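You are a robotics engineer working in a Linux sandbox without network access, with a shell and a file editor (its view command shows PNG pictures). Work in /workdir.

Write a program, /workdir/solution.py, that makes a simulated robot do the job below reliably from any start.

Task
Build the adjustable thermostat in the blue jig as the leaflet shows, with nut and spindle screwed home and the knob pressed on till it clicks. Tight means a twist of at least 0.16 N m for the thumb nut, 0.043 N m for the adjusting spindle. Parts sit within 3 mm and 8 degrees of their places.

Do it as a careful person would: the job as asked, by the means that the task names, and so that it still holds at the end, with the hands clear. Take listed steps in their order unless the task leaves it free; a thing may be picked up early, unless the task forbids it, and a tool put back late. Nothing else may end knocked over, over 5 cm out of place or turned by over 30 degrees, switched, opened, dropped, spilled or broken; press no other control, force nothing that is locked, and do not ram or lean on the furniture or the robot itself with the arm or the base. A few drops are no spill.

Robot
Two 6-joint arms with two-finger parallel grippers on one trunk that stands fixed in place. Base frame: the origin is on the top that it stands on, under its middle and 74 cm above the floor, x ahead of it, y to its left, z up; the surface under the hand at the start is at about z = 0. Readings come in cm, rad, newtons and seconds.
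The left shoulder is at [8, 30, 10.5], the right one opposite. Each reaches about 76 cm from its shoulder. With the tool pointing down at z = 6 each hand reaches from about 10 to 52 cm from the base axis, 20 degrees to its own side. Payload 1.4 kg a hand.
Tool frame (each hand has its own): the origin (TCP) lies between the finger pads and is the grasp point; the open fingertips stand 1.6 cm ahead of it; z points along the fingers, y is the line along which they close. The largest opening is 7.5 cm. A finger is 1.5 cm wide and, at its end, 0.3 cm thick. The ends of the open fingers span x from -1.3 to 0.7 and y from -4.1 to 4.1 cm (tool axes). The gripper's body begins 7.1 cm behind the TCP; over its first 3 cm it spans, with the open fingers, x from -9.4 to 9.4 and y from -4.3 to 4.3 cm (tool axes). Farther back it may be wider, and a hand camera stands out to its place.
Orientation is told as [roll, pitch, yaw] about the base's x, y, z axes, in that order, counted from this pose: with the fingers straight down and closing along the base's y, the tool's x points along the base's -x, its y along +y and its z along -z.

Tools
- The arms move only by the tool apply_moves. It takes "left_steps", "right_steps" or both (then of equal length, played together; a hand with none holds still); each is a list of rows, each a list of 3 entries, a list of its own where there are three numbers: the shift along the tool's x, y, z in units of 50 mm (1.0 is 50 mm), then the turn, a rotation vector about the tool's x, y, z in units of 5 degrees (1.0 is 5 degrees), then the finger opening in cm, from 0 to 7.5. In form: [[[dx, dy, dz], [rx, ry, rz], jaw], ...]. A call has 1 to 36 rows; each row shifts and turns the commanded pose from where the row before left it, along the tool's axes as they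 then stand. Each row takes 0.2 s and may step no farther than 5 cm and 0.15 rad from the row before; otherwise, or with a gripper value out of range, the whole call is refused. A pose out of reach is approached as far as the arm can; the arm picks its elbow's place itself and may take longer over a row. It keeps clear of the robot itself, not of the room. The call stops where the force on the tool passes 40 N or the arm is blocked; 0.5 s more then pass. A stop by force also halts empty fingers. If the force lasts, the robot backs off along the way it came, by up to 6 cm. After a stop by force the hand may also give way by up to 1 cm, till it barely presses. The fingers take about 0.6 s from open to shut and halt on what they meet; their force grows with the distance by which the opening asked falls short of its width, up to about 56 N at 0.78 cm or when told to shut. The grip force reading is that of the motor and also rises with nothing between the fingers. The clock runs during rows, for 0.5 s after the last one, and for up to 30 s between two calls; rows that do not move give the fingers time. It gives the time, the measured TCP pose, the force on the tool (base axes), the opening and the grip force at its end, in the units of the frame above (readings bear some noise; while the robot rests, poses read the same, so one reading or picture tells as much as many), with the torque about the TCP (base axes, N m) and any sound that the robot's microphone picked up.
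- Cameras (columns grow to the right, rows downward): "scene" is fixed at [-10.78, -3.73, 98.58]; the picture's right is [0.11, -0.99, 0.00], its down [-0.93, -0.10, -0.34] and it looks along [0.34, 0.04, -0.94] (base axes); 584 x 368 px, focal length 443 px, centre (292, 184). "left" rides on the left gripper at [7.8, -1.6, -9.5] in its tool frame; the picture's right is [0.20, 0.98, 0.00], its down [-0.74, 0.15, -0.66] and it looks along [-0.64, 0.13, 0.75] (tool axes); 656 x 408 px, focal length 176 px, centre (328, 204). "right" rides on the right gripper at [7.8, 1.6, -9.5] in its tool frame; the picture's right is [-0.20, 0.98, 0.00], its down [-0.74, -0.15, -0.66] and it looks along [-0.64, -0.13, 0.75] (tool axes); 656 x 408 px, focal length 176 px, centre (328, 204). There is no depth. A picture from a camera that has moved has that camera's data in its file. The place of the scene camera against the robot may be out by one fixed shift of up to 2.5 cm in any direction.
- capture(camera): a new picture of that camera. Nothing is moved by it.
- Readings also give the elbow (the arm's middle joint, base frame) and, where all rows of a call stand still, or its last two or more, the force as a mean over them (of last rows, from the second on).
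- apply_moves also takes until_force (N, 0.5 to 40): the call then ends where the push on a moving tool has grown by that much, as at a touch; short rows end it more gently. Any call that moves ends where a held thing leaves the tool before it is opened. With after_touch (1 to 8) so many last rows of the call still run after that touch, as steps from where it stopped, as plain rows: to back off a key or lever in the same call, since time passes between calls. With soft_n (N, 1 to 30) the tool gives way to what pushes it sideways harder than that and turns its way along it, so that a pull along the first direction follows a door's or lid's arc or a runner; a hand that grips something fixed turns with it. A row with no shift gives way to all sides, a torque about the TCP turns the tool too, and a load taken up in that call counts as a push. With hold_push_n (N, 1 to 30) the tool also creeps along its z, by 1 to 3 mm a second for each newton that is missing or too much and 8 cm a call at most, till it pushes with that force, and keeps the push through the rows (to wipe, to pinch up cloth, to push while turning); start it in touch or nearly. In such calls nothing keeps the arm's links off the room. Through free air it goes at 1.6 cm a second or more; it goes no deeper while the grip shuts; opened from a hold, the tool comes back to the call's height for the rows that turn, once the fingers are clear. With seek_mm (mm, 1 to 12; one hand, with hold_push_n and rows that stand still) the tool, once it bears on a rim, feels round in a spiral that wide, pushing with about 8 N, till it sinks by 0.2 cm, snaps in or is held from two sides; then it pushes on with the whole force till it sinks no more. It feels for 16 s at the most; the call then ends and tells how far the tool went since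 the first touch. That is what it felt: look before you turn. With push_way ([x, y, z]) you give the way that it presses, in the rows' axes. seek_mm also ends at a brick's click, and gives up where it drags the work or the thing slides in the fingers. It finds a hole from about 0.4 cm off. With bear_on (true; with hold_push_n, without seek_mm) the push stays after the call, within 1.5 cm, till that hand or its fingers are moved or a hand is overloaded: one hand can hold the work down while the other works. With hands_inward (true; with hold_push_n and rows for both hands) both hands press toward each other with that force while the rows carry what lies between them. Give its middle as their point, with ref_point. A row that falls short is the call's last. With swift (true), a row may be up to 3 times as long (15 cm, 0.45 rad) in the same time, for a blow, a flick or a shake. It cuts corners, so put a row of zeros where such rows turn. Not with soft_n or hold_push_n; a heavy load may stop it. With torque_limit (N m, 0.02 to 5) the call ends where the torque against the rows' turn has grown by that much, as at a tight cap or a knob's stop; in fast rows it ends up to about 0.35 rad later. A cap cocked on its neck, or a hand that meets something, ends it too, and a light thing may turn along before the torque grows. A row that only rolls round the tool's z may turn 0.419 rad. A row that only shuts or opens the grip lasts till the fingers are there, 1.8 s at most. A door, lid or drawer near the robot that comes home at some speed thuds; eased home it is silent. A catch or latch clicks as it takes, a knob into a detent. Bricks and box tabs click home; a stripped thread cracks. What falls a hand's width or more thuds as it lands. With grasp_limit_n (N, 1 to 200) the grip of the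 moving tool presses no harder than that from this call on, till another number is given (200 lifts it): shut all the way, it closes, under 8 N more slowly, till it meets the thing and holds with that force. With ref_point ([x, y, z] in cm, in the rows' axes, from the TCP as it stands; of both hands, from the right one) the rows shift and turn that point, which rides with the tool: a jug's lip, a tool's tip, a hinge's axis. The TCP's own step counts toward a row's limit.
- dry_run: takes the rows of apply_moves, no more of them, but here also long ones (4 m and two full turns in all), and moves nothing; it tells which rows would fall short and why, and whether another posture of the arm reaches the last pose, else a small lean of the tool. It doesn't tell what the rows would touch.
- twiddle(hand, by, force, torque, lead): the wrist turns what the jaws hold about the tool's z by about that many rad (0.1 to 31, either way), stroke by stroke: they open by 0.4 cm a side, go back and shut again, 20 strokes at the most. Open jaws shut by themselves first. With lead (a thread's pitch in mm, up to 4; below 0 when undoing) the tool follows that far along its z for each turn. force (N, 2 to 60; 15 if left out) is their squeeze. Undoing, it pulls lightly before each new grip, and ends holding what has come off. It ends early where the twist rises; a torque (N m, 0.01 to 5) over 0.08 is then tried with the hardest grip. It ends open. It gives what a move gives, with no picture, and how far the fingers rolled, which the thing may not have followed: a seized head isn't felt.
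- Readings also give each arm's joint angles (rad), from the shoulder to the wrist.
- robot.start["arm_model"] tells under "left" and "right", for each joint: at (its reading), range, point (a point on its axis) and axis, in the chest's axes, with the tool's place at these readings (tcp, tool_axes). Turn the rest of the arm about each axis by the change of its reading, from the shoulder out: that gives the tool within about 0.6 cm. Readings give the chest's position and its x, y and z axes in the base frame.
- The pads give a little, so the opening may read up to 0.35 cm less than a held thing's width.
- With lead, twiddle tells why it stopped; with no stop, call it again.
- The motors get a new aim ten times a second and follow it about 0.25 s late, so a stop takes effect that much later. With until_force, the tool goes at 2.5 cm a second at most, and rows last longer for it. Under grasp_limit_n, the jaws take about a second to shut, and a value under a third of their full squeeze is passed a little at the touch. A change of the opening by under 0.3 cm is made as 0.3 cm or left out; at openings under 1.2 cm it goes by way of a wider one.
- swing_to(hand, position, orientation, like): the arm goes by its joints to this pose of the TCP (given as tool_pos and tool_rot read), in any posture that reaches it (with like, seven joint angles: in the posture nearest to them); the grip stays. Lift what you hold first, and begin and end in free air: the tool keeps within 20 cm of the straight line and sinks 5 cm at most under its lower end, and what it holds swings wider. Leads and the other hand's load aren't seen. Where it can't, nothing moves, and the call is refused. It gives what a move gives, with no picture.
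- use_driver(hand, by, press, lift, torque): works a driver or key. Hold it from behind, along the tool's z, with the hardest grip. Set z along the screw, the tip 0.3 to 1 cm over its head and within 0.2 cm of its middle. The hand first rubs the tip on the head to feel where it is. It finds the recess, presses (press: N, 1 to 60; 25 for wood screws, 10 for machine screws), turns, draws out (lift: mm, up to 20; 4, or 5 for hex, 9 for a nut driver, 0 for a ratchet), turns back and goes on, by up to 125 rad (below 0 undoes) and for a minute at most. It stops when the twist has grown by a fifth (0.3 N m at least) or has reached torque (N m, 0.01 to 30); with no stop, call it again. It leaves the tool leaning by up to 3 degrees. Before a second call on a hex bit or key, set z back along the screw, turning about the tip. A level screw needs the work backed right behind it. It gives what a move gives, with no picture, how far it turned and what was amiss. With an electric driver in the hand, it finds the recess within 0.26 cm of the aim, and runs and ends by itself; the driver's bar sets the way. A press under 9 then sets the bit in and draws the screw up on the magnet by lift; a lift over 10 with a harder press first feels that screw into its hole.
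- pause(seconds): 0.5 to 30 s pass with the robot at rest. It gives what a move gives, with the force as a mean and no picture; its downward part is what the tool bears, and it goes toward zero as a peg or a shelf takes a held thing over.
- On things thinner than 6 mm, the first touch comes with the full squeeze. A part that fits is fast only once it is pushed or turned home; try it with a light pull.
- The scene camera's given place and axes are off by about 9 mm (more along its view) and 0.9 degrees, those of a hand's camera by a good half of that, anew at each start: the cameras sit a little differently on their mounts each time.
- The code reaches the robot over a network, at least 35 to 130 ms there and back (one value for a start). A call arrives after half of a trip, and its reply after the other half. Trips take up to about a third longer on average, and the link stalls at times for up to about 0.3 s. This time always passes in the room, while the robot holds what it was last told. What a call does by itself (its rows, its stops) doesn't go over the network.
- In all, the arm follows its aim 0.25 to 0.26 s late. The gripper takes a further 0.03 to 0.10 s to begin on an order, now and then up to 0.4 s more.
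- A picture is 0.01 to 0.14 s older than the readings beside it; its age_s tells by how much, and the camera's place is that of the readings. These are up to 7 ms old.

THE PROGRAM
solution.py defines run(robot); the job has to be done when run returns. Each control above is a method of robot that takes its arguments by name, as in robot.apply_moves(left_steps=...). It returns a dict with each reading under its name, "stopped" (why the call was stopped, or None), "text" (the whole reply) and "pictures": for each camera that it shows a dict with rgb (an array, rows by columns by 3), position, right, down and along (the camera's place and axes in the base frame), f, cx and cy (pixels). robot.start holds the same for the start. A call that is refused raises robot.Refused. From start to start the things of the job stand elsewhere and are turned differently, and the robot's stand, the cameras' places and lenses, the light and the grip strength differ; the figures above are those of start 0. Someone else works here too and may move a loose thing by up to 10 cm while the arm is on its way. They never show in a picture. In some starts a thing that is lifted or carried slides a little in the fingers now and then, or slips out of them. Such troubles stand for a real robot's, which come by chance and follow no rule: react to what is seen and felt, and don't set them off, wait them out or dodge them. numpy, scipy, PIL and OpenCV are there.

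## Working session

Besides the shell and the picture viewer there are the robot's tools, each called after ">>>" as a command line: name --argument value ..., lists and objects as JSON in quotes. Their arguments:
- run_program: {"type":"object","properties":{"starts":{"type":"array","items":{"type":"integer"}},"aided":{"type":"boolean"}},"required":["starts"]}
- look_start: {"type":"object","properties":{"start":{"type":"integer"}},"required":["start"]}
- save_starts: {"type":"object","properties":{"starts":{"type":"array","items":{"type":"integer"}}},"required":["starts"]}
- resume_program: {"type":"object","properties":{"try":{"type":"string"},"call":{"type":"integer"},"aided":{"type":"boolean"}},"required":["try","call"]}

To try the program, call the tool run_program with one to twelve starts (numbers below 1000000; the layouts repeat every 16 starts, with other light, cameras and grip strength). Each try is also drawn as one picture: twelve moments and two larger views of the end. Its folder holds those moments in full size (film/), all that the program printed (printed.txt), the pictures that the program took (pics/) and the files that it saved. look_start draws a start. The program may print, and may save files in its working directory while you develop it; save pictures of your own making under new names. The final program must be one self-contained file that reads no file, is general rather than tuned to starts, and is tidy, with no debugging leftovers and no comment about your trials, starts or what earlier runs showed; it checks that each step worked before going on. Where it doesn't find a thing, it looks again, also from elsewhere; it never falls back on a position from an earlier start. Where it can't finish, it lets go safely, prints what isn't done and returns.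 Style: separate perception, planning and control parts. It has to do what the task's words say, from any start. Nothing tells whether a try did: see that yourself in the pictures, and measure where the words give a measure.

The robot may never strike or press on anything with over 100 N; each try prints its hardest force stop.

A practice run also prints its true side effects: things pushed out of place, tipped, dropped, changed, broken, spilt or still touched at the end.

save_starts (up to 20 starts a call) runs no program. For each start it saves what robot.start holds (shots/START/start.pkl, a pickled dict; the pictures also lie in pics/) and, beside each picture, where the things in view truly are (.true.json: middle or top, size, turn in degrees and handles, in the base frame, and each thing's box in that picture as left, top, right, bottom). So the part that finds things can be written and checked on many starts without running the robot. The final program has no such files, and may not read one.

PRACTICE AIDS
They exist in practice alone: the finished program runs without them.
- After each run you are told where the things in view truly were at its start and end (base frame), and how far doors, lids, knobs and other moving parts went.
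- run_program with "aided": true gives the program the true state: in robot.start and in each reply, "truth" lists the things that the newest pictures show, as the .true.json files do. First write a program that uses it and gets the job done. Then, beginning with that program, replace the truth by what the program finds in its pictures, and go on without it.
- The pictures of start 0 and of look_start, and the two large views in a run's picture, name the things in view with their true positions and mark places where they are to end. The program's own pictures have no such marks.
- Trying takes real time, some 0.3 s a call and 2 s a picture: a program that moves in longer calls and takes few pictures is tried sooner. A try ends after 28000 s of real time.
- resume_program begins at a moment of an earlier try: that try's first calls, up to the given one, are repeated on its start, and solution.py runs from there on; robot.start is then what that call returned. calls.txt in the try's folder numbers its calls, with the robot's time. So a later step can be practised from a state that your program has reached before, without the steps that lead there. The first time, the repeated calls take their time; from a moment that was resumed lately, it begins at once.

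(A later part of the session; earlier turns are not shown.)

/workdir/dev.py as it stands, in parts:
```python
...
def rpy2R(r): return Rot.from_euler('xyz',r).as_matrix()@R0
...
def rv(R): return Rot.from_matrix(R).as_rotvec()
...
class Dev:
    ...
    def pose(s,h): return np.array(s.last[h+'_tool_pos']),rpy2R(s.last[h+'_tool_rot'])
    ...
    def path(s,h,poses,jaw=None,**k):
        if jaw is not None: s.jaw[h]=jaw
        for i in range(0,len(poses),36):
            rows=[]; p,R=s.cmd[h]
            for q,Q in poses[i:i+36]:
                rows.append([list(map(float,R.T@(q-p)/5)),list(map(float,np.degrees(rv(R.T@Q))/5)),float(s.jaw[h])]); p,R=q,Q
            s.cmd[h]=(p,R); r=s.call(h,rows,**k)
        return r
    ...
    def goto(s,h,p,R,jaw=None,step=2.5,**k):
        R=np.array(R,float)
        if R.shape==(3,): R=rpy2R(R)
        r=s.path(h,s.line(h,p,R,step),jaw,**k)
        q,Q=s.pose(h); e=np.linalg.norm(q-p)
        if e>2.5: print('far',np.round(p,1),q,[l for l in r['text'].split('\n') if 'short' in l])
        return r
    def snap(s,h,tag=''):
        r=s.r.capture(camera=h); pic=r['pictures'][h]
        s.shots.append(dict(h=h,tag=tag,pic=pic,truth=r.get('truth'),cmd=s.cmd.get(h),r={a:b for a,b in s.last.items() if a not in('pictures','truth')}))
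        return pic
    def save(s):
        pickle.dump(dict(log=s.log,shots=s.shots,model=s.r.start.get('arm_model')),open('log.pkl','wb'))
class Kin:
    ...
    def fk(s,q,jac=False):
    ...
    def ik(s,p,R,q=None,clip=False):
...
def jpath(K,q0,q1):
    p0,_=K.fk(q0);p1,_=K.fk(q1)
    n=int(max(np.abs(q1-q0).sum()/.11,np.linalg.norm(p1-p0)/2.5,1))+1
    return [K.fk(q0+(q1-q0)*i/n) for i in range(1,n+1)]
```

View /workdir/v/pa.png

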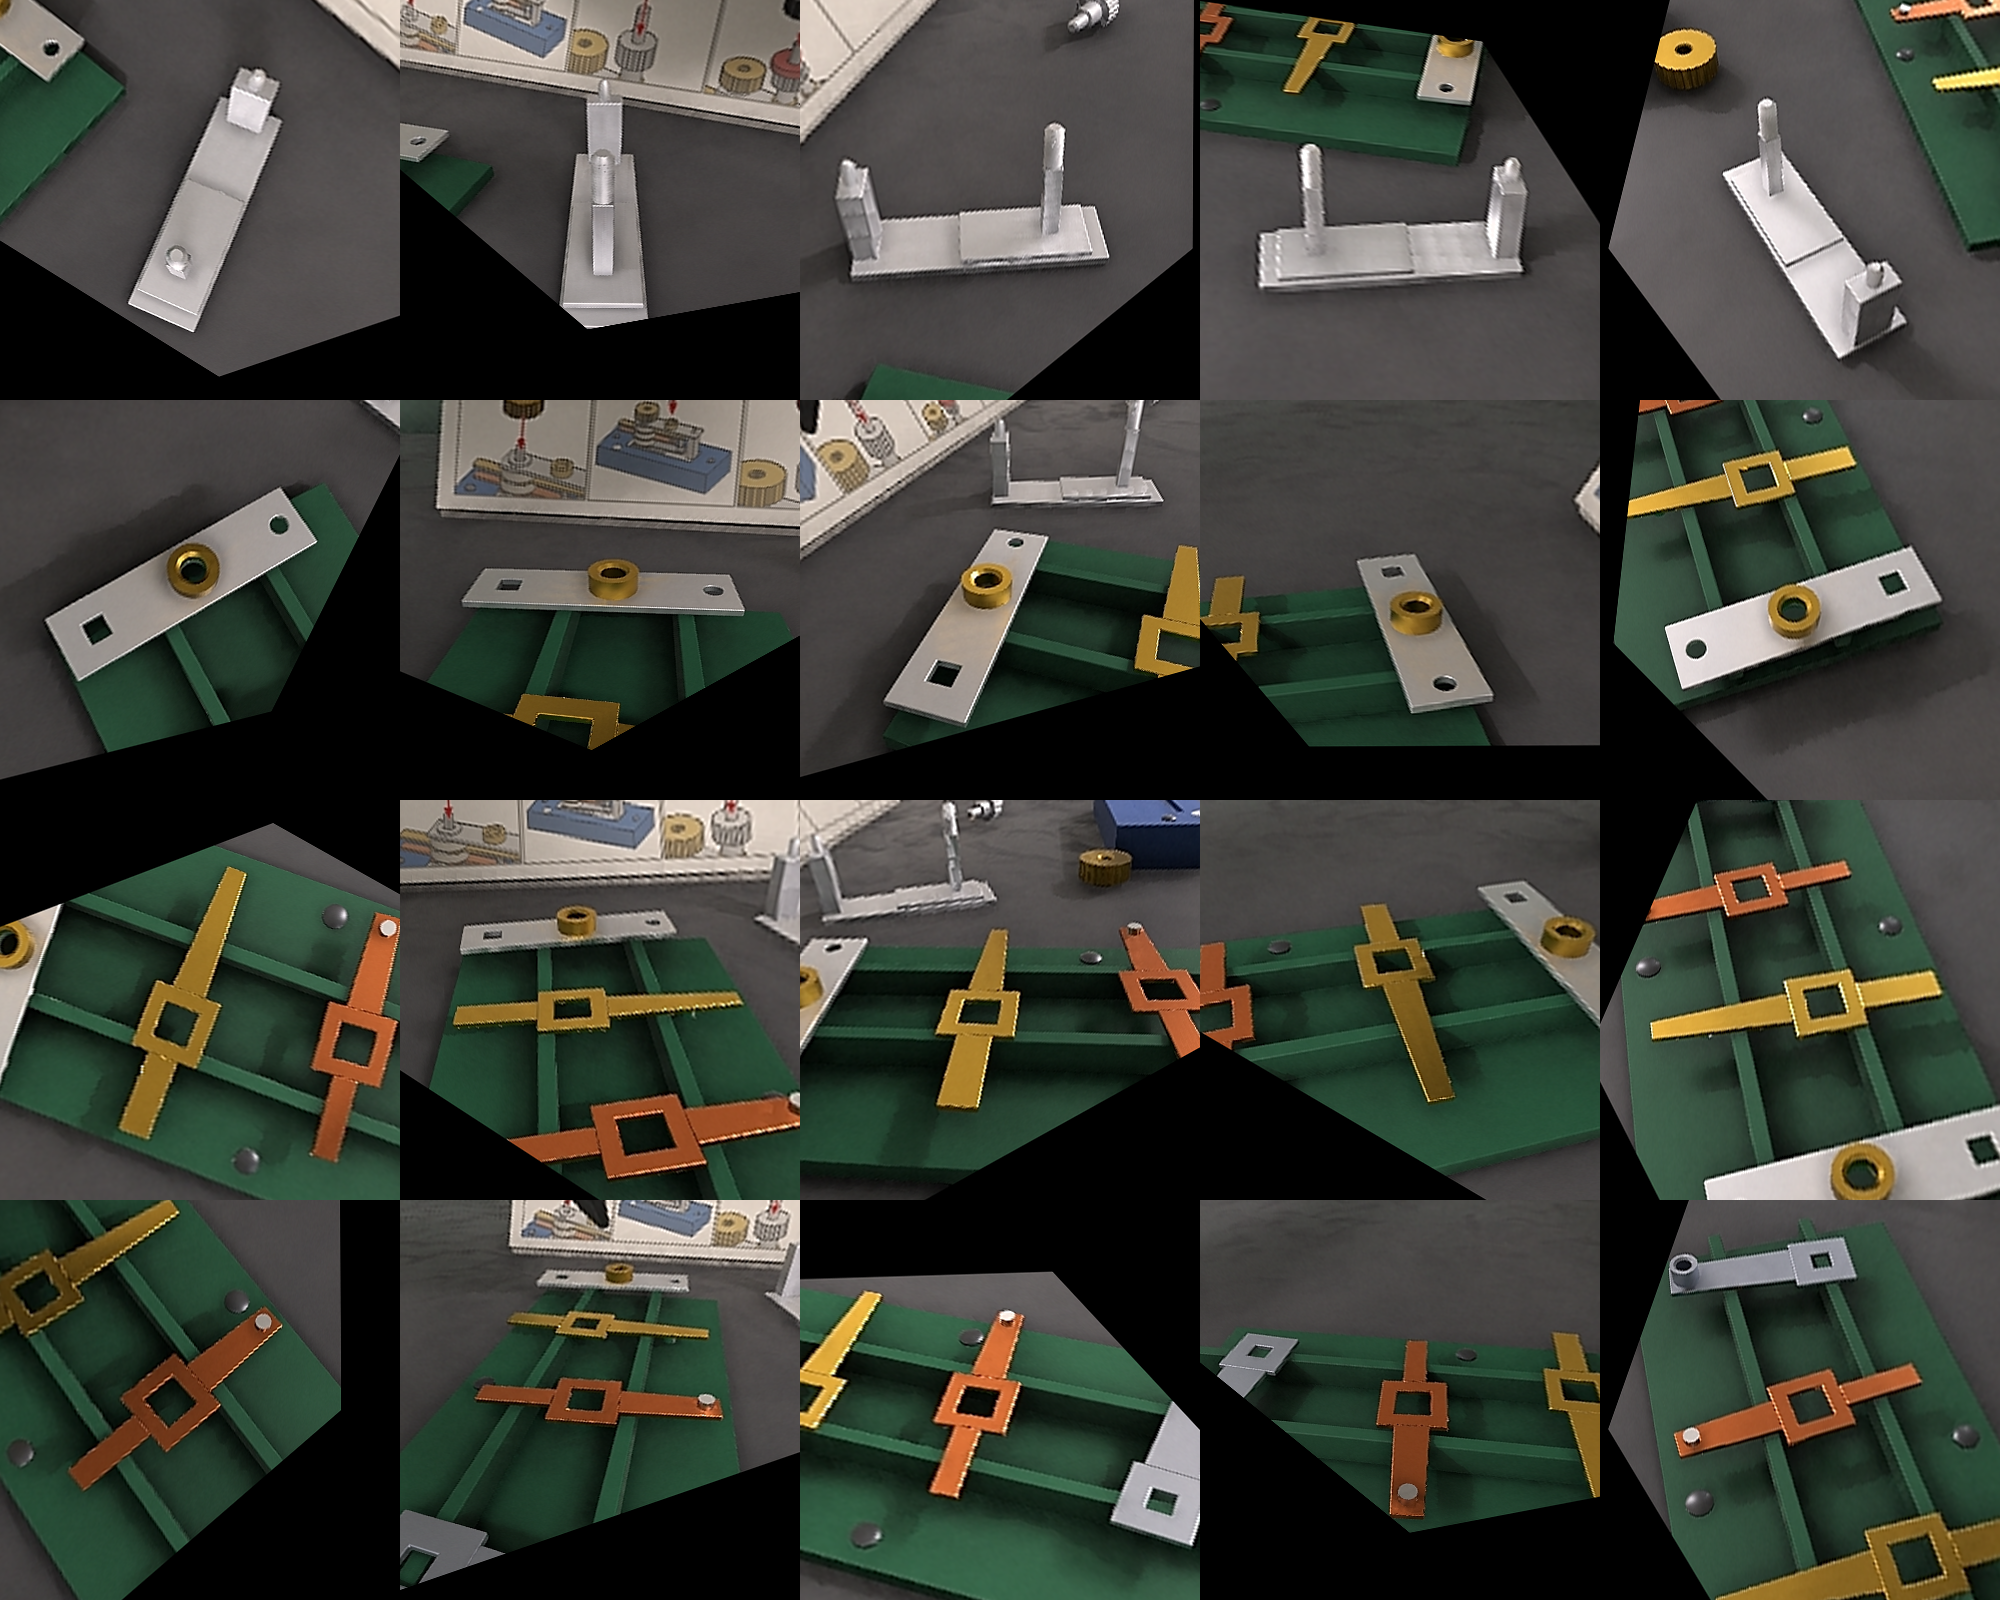

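View /workdir/v/pb.png

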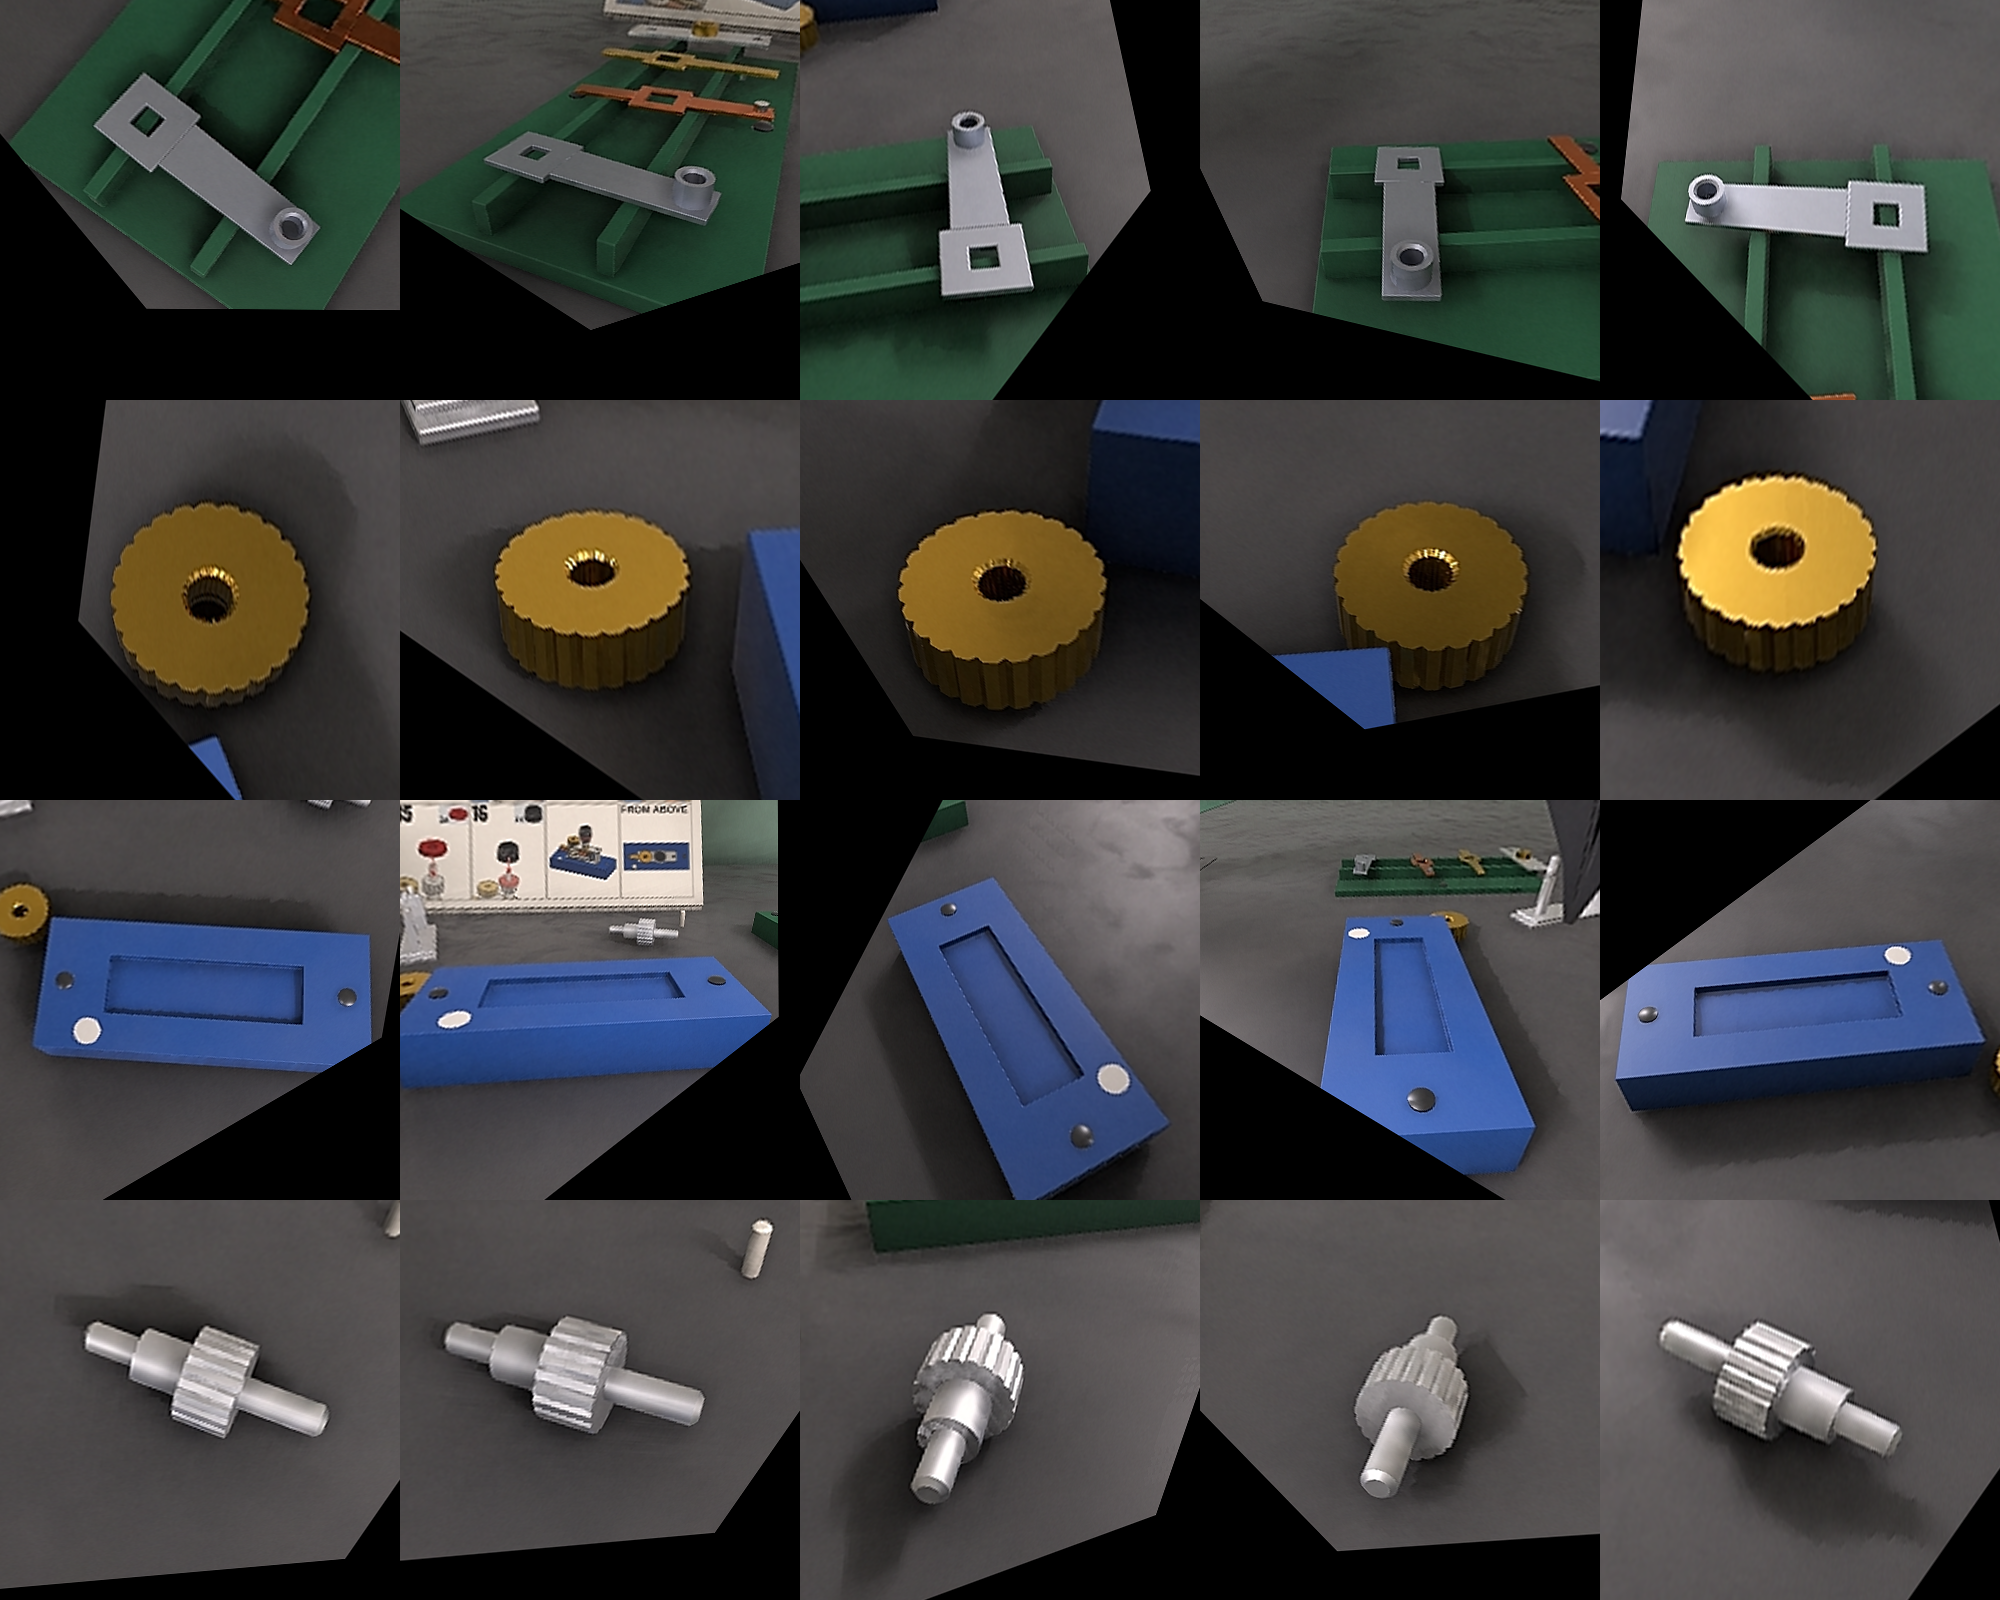

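View /workdir/v/pc.png

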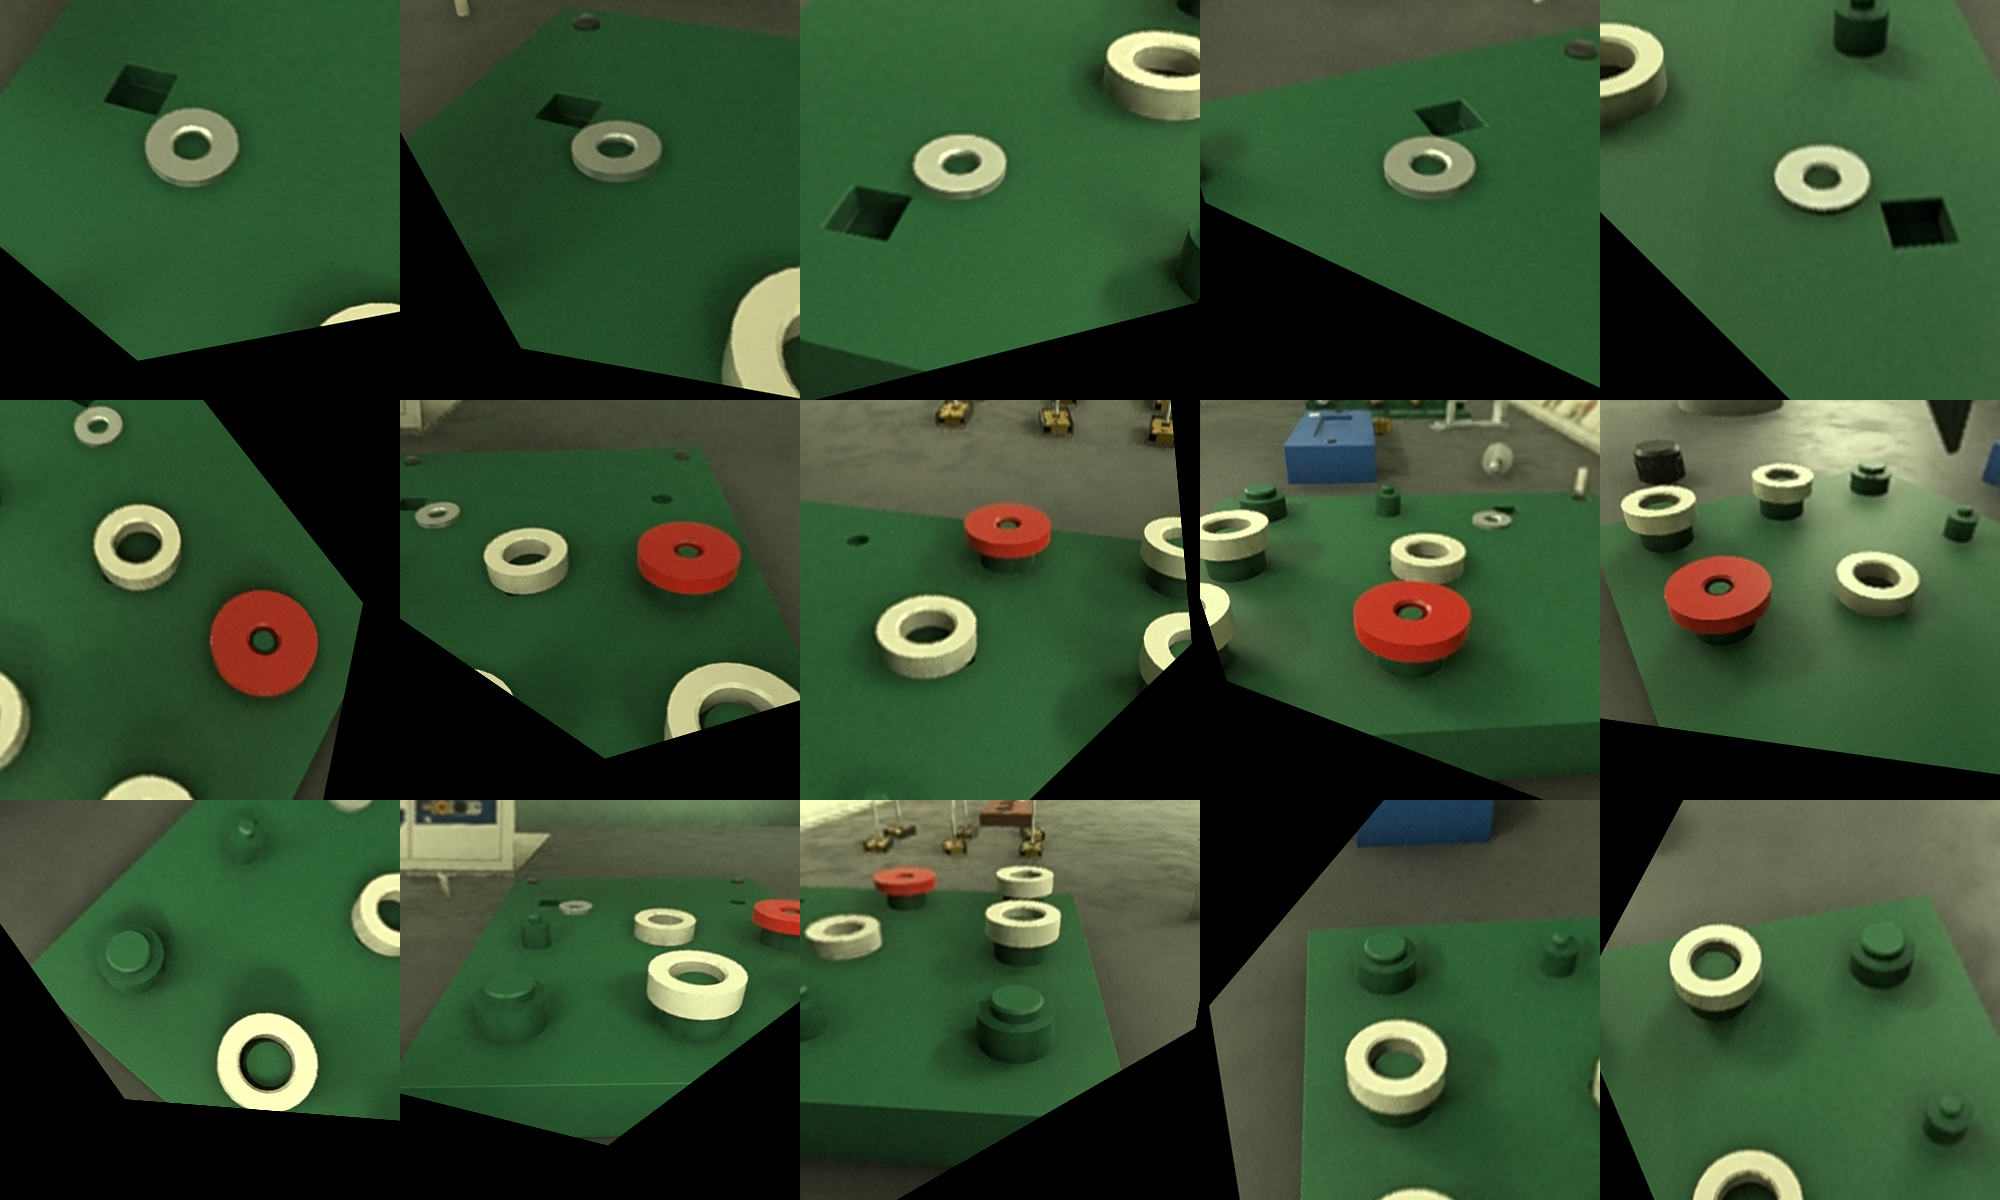

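View /workdir/v/pd.png

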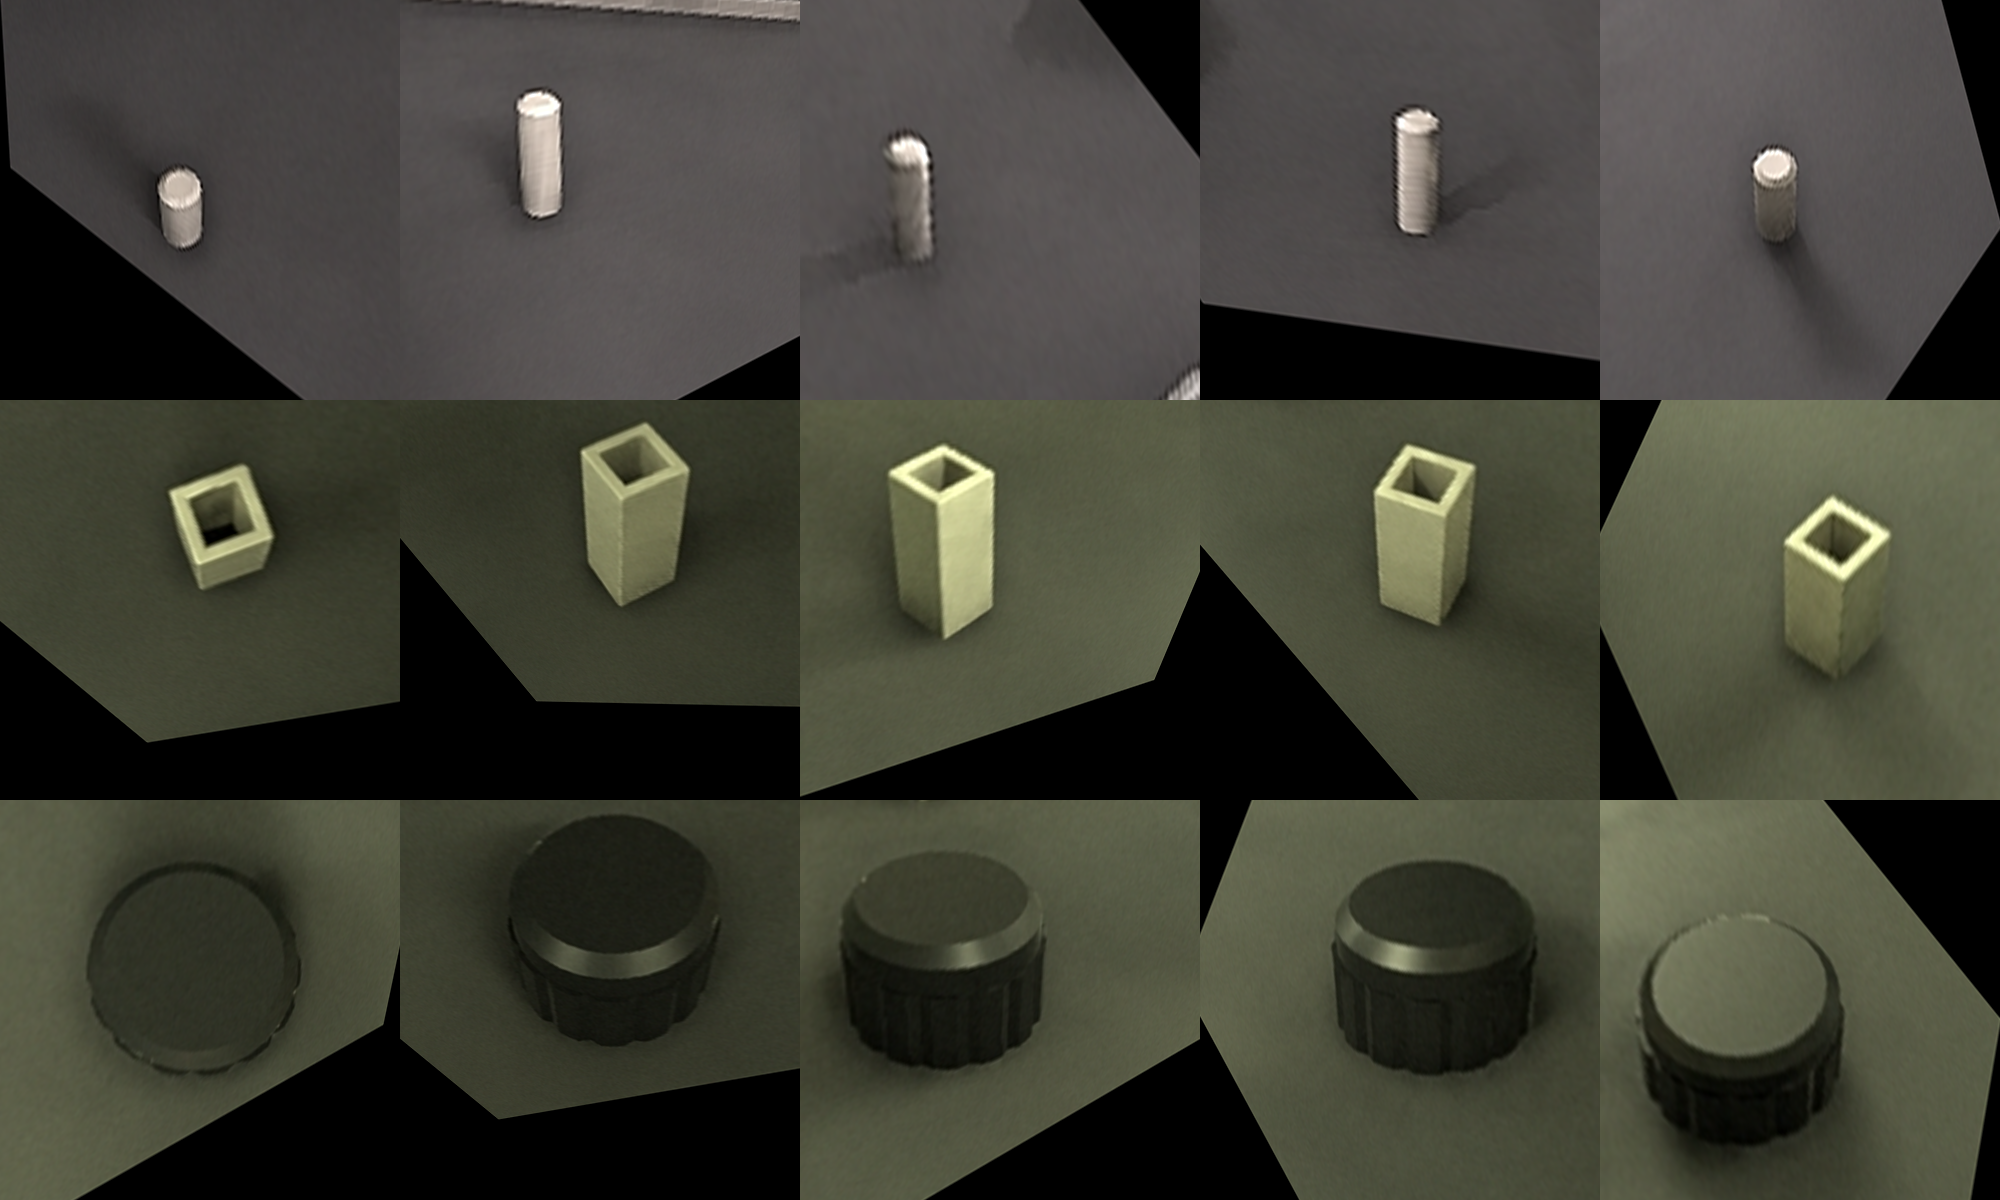

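```bash
cd /workdir; cat > t3.py <<'EOF'
from dev import *
np.set_printoptions(precision=3,suppress=True,linewidth=200)
L=pickle.load(open('runs/005_start0/log.pkl','rb'))
for h in ('left','right'):
    K=Kin(L['model'][h]); E=[];F=[];T=[];FK=[];Q=[]
    for l in L['log']:
        if l['h']!=h: continue
        r=l['r']; q=np.array(r[h+'_joint angles'])[K.J]; qc,_=K.ik(*l['cmd'],q)
        p,R,J=K.fk(q,True); FK.append(np.r_[p-r[h+'_tool_pos'],rv(R@rpy2R(r[h+'_tool_rot']).T)])
        J[:3]/=100; tau=J.T@np.r_[r[h+'_ft_force'],r[h+'_wrist_torque']]
        E.append(qc-q);T.append(tau);Q.append(q)
    E=np.array(E);T=np.array(T);FK=np.array(FK)
    print(h,'fk err',FK.mean(0),FK.std(0))
    for j in range(6):
        a=np.polyfit(E[:,j],T[:,j],1)
        print(j,np.percentile(E[:,j],[0,10,25,50,75,90,100])*1000,'k',a,'res',np.std(T[:,j]-np.polyval(a,E[:,j])).round(3))
    print((E[:14]*1000).round(0))
EOF
python3 t3.py
```

```text
left fk err [ 0.007  0.002  0.004 -0.    -0.     0.   ] [0.023 0.024 0.025 0.001 0.001 0.001]
0 [-10.113  -8.055  -6.164   2.315   5.035   8.139  15.297] k [-36.526  -0.021] res 0.46
1 [-36.579 -27.369 -18.307   6.496  12.92   16.078  23.074] k [9.814 0.012] res 0.402
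2 [-19.172 -13.877  -9.403  13.362  16.982  19.553  26.268] k [-73.258   0.392] res 0.501
3 [-33.994 -23.584 -17.3    -5.811  10.274  15.128  21.306] k [17.126  0.059] res 0.711
4 [-22.802 -17.549 -14.145  -4.035  17.884  22.076  28.005] k [ 2.304 -0.018] res 0.157
5 [-26.653 -18.959 -13.36    4.34   13.571  19.494  24.415] k [-1.956  0.015] res 0.122
[[ -7. -24.  17. -25. -14.  15.]
 [ -7. -24.  17. -22. -15.   9.]
 [  6.  17. -17.  11.  25. -18.]
 [  4.  12.   0. -13.  22. -27.]
 [ -8. -21.  15. -11. -16. -13.]
 [  2.  14. -10.   7.  16. -19.]
 [  4.  13.  -7.   2.  14. -15.]
 [ -7. -25.  13.   8. -14.  24.]
 [ -6. -29.  17.   4. -10.  10.]
 [  5.  16.  15. -15.  18. -16.]
 [  4. -20.  17. -34.  16. -22.]
 [ -4.  13. -14.  17. -19. -12.]
 [ -8.  12. -15.  16. -18. -14.]
 [  6. -21.  20. -20.  20.  19.]]
right fk err [ 0.008  0.006  0.006  0.    -0.     0.   ] [0.017 0.026 0.028 0.001 0.001 0.001]
0 [-7.315 -6.196 -3.681 -1.142  7.181  9.334 10.285] k [-29.443   0.079] res 0.419
1 [-30.253 -19.347  -9.29    9.456  16.336  22.691  26.665] k [10.776 -0.09 ] res 0.432
2 [-25.676 -23.152 -16.785   6.214  11.272  15.884  17.495] k [-67.295  -0.027] res 0.468
3 [-27.886 -19.532 -14.322  -3.321  13.785  19.756  22.393] k [26.918  0.066] res 0.555
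4 [-19.533 -17.993 -14.755  -7.79   19.632  22.029  23.475] k [ 1.215 -0.013] res 0.161
5 [-21.125 -15.316 -13.197  14.252  21.754  23.775  28.513] k [-3.367  0.039] res 0.11
[[  9. -25.  15. -15.  16.  17.]
 [  4.  16. -11. -19.  23. -19.]
 [ -7. -30.  17. -14. -18.  12.]
 [ -3.   5.   5.  -6.  18.  19.]
 [ -2.  19.  11. -17. -14. -14.]
 [ -4.  24. -23.  18. -19. -18.]
 [ -7.  23. -17.  10. -17. -13.]
 [  7.  -8.  16.   9.  12.  14.]
 [ -5.  26. -22.  22.  23.  29.]
 [ -3. -23.   6.  -8. -12.  -9.]
 [ -5. -17.  11. -20. -13. -21.]
 [ -1. -14.  13. -22.  -8. -11.]
 [  8.  17. -26.  14. -18. -12.]
 [ -4.  13.  16. -28. -14.  27.]]
```

```bash
cd /workdir; cat > solution.py <<'EOF'
import sys; sys.path.insert(0,'/workdir')
from dev import *
np.set_printoptions(precision=1,suppress=True,linewidth=200)
def run(robot):
    D=Dev(robot); K={h:Kin(robot.start['arm_model'][h]) for h in ('left','right')}
    h='left'; k=K[h]
    rq=lambda: k.ik(*D.pose(h),np.array(D.last[h+'_joint angles'])[k.J])[0]
    D.goto(h,[31,10,7],[0,0,0],jaw=7.5)
    q0=k.ik(*D.cmd[h])[0]; band=np.array([7,20,16,17,17,17])*1e-3
    sg=np.array([1,1,1,1,1,1])
    print('stairs')
    for a in list(np.arange(0,2.1,.4))+list(np.arange(1.7,-2.1,-.3))+list(np.arange(-1.6,2.1,.3)):
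        qc=q0+a*band*sg; D.path(h,[k.fk(qc)]); D.snap(h,'stairs'); print(round(a,1),(rq()-q0)*1000)
    for i in range(3):
        D.last=robot.pause(seconds=3); print('pause',(rq()-q0)*1000)
    rng=np.random.default_rng(0)
    for name,amps,hold in (('d1',np.linspace(1.6,0,18),2),('d2',np.linspace(1.6,0,36),1),('d3',np.linspace(1.4,.4,12),1),('d4',np.linspace(1.3,.5,8),2),('d5',np.linspace(2.5,.5,12),1)):
        for t in range(4):
            q1=q0+rng.normal(0,.03,6); D.path(h,jpath(k,q0,q1)); 
            P=[k.fk(q0+a*band*(-1)**i) for i,a in enumerate(amps) for _ in range(hold)]
            D.path(h,[k.fk(q0)]); e0=(rq()-q0)*1000
            D.path(h,P+[k.fk(q0)]); D.snap(h,name); print(name,e0,(rq()-q0)*1000,(D.pose(h)[0]-k.fk(q0)[0])*10)
    # single-shot compensation
    for t in range(8):
        q1=q0+rng.normal(0,.006,6); q=rq(); qc=q1+np.sign(q1-q)*band; D.path(h,[k.fk(qc)]); D.snap(h,'shot'); print('shot',(q1-q)*1000,(rq()-q1)*1000)
    # own fingers at several openings with the leaflet behind
    D.goto(h,[40,16,12],[0,-.5,0])
    for j in (7.5,5,3,1.5,0.):
        D.path(h,[D.cmd[h]]*5,jaw=j); D.snap(h,'own'); print(D.last['left_finger_gap'],D.last['left_grasp_force'])
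    # left fingers seen by the right camera
    D.goto('right',[38,-29,15],[0,-.1,0]); D.goto('right',[33,-13,14],[0,-.1,0],jaw=0.)
    D.goto('right',[41,-10,9],[0,-.2,0])
    for yaw in (-2.,-1.57,-1.1,-.6,0,.6):
        for j in (0.,3.):
            D.goto(h,[36,3,9],[0,0,yaw],jaw=j); D.path(h,[D.cmd[h]]*4); D.snap('right','fing'); D.snap('left','fingown'); print(yaw,D.pose(h)[0],D.pose('right')[0])
    D.save()
EOF
```

```text
(no output)
```

>>> run_program --starts '[0]' --aided true

```text
start 0: the program crashed; ended at 43 s after 71 calls; force stops 0; side effects: none; picture: runs/006_start0/film.png
truly, at the start (base frame, cm): thermostat bracket middle [39.5, 21.9, 2.1], turned 18.0 degrees; bimetal strip middle [25.4, 30.6, 1.8], turned -95.0 degrees; ceramic push pin middle [41.7, 2.5, 0.7], turned 40.0 degrees; ceramic spacer middle [31.2, -9.3, 1.9], turned -90.0 degrees; copper contact blade middle [30.6, 30.4, 1.6], turned -86.0 degrees; ceramic spacer middle [25.5, -8.9, 2.7], turned -93.0 degrees; brass contact blade middle [35.0, 31.1, 1.4], turned -91.0 degrees; ceramic spacer middle [25.5, -13.4, 2.7], turned -90.0 degrees; steel bridge middle [39.8, 31.7, 1.8], turned -88.0 degrees; washer middle [34.1, -5.9, 1.7], turned -85.0 degrees; red stop ring middle [30.3, -13.4, 2.6], turned -90.0 degrees; thumb nut middle [30.7, 19.0, 0.6], turned -135.0 degrees; adjusting spindle middle [37.9, 6.4, 0.9], turned 70.0 degrees; black knob middle [15.3, -11.0, 0.9], turned -88.0 degrees; stiff-lead thermostat middle [37.6, -31.2, 4.7], turned -84.0 degrees; stiff-lead thermostat middle [37.6, -37.3, 4.7], turned -103.0 degrees
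truly, at the end (base frame, cm): thermostat bracket middle [41.0, 15.1, 2.1], turned 3.0 degrees; bimetal strip middle [25.4, 30.6, 1.8], turned -95.0 degrees; ceramic push pin middle [41.7, 2.5, 0.7], turned 40.0 degrees; ceramic spacer middle [31.2, -9.3, 1.9], turned -90.0 degrees; copper contact blade middle [30.6, 30.4, 1.6], turned -86.0 degrees; ceramic spacer middle [25.5, -8.9, 2.7], turned -93.0 degrees; brass contact blade middle [35.0, 31.1, 1.4], turned -91.0 degrees; ceramic spacer middle [25.5, -13.4, 2.7], turned -90.0 degrees; steel bridge middle [39.8, 31.7, 1.8], turned -88.0 degrees; washer middle [34.1, -5.9, 1.7], turned -85.0 degrees; red stop ring middle [30.3, -13.4, 2.6], turned -90.0 degrees; thumb nut middle [30.7, 19.0, 0.6], turned -135.0 degrees; adjusting spindle middle [37.9, 6.4, 0.9], turned 70.0 degrees; black knob middle [15.3, -11.0, 0.9], turned -88.0 degrees; stiff-lead thermostat middle [37.6, -31.2, 4.7], turned -84.0 degrees; stiff-lead thermostat middle [37.6, -37.3, 4.7], turned -103.0 degrees
stairs
0.0 [ -0.2   1.6 -11.    5.5  -9.4  -5.2]
0.4 [ -0.4   2.4 -12.1   6.9  -4.1  -2.4]
0.8 [0.9 3.2 0.2 6.9 6.2 3.9]
1.2 [ 4.6  8.7  7.2  7.7 12.8 13.6]
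1.6 [ 3.7 15.5 15.6 13.1 14.1 17.5]
2.0 [ 7.3 28.2 15.6 26.4 22.2 25.8]
1.7 [ 7.5 27.3 17.6 25.3 22.1 28. ]
1.4 [ 7.3 27.7 16.6 25.3 21.3 27.7]
1.1 [ 5.  27.5 16.7 24.2 19.7 27.4]
0.8 [ 4.9 25.3 18.6 18.9 18.8 26.4]
0.5 [ 4.  26.1 14.2 19.  18.1 17.6]
0.2 [ 2.6 27.3 11.5 12.8 12.6 14.2]
-0.1 [ 2.  18.2 14.5  6.3 10.5 12.8]
-0.4 [ 0.7 15.1 10.  -0.6  3.8  4.6]
-0.7 [ 0.2  7.   7.5 -5.3 -2.6 -1.8]
-1.0 [ -0.4   1.6  -0.9 -13.2  -6.1  -7.4]
-1.3 [ -2.2  -1.8  -9.3 -16.7 -12.7  -8.2]
-1.6 [ -2.8  -5.1 -13.1 -16.4 -14.4 -16.9]
-1.9 [ -5.8 -17.  -16.  -24.6 -18.5 -18.1]
-1.6 [ -6.1 -19.5 -14.6 -27.8 -18.  -18.5]
-1.3 [ -5.5 -18.7 -15.4 -26.8 -16.3 -18. ]
-1.0 [ -5.6 -19.2 -14.4 -27.3 -16.3 -18.1]
-0.7 [ -5.3 -17.9 -15.1 -22.  -16.5 -17.7]
-0.4 [ -4.7 -16.1 -16.9 -18.1 -14.3 -17.1]
-0.1 [ -3.5 -17.8 -14.2 -14.2 -13.9 -15.7]
0.2 [ -1.1 -16.6  -7.5  -9.2  -6.6  -8.2]
0.5 [ -0.6 -11.9   0.4  -5.1   0.4  -3.6]
0.8 [ 0.1 -4.5  3.3  0.7  6.4  2.1]
1.1 [-0.2  6.4  5.8  7.4  7.2  6.7]
1.4 [ 0.8  8.2 16.3 10.5 13.4 12.7]
1.7 [ 5.1 16.  17.2 15.  19.9 15. ]
2.0 [ 5.6 20.1 26.6 20.2 24.5 26.2]
pause [ 6.1 27.2 24.1 26.4 24.3 24.5]
pause [ 6.7 27.  25.2 25.5 24.2 25. ]
pause [ 7.8 27.6 25.2 26.  25.8 26.2]
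Traceback (most recent call last):
  File "solution.py", line 22, in run
    D.path(h,P+[k.fk(q0)]); D.snap(h,name); print(name,e0,(rq()-q0)*1000,(D.pose(h)[0]-k.fk(q0)[0])*10)
    ~~~~~~^^^^^^^^^^^^^^^^
  File "/workdir/dev.py", line 25, in path
    s.cmd[h]=(p,R); r=s.call(h,rows,**k)
                      ~~~~~~^^^^^^^^^^^^
  File "/workdir/dev.py", line 15, in call
    r=s.r.apply_moves(**{h+'_steps':rows},**k); s.last=r
Refused: row 3 steps farther than a row can; nothing moved
```

```bash
cd /workdir; cat runs/006_start0/printed.txt
```

```text
stairs
0.0 [ -0.2   1.6 -11.    5.5  -9.4  -5.2]
0.4 [ -0.4   2.4 -12.1   6.9  -4.1  -2.4]
0.8 [0.9 3.2 0.2 6.9 6.2 3.9]
1.2 [ 4.6  8.7  7.2  7.7 12.8 13.6]
1.6 [ 3.7 15.5 15.6 13.1 14.1 17.5]
2.0 [ 7.3 28.2 15.6 26.4 22.2 25.8]
1.7 [ 7.5 27.3 17.6 25.3 22.1 28. ]
1.4 [ 7.3 27.7 16.6 25.3 21.3 27.7]
1.1 [ 5.  27.5 16.7 24.2 19.7 27.4]
0.8 [ 4.9 25.3 18.6 18.9 18.8 26.4]
0.5 [ 4.  26.1 14.2 19.  18.1 17.6]
0.2 [ 2.6 27.3 11.5 12.8 12.6 14.2]
-0.1 [ 2.  18.2 14.5  6.3 10.5 12.8]
-0.4 [ 0.7 15.1 10.  -0.6  3.8  4.6]
-0.7 [ 0.2  7.   7.5 -5.3 -2.6 -1.8]
-1.0 [ -0.4   1.6  -0.9 -13.2  -6.1  -7.4]
-1.3 [ -2.2  -1.8  -9.3 -16.7 -12.7  -8.2]
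-1.6 [ -2.8  -5.1 -13.1 -16.4 -14.4 -16.9]
-1.9 [ -5.8 -17.  -16.  -24.6 -18.5 -18.1]
-1.6 [ -6.1 -19.5 -14.6 -27.8 -18.  -18.5]
-1.3 [ -5.5 -18.7 -15.4 -26.8 -16.3 -18. ]
-1.0 [ -5.6 -19.2 -14.4 -27.3 -16.3 -18.1]
-0.7 [ -5.3 -17.9 -15.1 -22.  -16.5 -17.7]
-0.4 [ -4.7 -16.1 -16.9 -18.1 -14.3 -17.1]
-0.1 [ -3.5 -17.8 -14.2 -14.2 -13.9 -15.7]
0.2 [ -1.1 -16.6  -7.5  -9.2  -6.6  -8.2]
0.5 [ -0.6 -11.9   0.4  -5.1   0.4  -3.6]
0.8 [ 0.1 -4.5  3.3  0.7  6.4  2.1]
1.1 [-0.2  6.4  5.8  7.4  7.2  6.7]
1.4 [ 0.8  8.2 16.3 10.5 13.4 12.7]
1.7 [ 5.1 16.  17.2 15.  19.9 15. ]
2.0 [ 5.6 20.1 26.6 20.2 24.5 26.2]
pause [ 6.1 27.2 24.1 26.4 24.3 24.5]
pause [ 6.7 27.  25.2 25.5 24.2 25. ]
pause [ 7.8 27.6 25.2 26.  25.8 26.2]
Traceback (most recent call last):
  File "solution.py", line 22, in run
    D.path(h,P+[k.fk(q0)]); D.snap(h,name); print(name,e0,(rq()-q0)*1000,(D.pose(h)[0]-k.fk(q0)[0])*10)
    ~~~~~~^^^^^^^^^^^^^^^^
  File "/workdir/dev.py", line 25, in path
    s.cmd[h]=(p,R); r=s.call(h,rows,**k)
                      ~~~~~~^^^^^^^^^^^^
  File "/workdir/dev.py", line 15, in call
    r=s.r.apply_moves(**{h+'_steps':rows},**k); s.last=r
Refused: row 3 steps farther than a row can; nothing moved
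```

```bash
cd /workdir; python3 - <<'EOF'
s=open('solution.py').read()
a=s.index("    print('stairs')"); b=s.index("    rng=np")
s=s[:a]+"    sg=np.array([1,1,-1,1,1,-1])\n"+s[b:]
s=s.replace("q0+a*band*(-1)**i","q0+a*band*sg*(-1)**i").replace("('d5',np.linspace(2.5,.5,12),1)","('d5',np.linspace(2.,.5,12),1)")
s=s.replace("    sg=np.array([1,1,-1,1,1,-1])\n","    sg=np.array([1,1,1,1,1,1]); A=k.fk(q0,True)[2][3:]; print(A); sg[1:4]=np.sign(A[:,1]@A[:,1:4])*[1,-1,1]; sg[5]=-np.sign(A[:,0]@A[:,5])\n")
s=s.replace("print(name,e0,(rq()-q0)*1000,(D.pose(h)[0]-k.fk(q0)[0])*10)","e1=(rq()-q0)*1000; x1=(D.pose(h)[0]-k.fk(q0)[0])*10; D.last=robot.pause(seconds=2); print(name,e0,e1,x1,(D.pose(h)[0]-k.fk(q0)[0])*10)")
s=s.replace("print('shot',(q1-q)*1000,(rq()-q1)*1000)","e1=(rq()-q1)*1000; D.last=robot.pause(seconds=2); print('shot',(q1-q)*1000,e1,(rq()-q1)*1000)")
s=s.replace("[36,3,9]","[35,2,9]")
open('solution.py','w').write(s)
EOF
```

```text
(no output)
```

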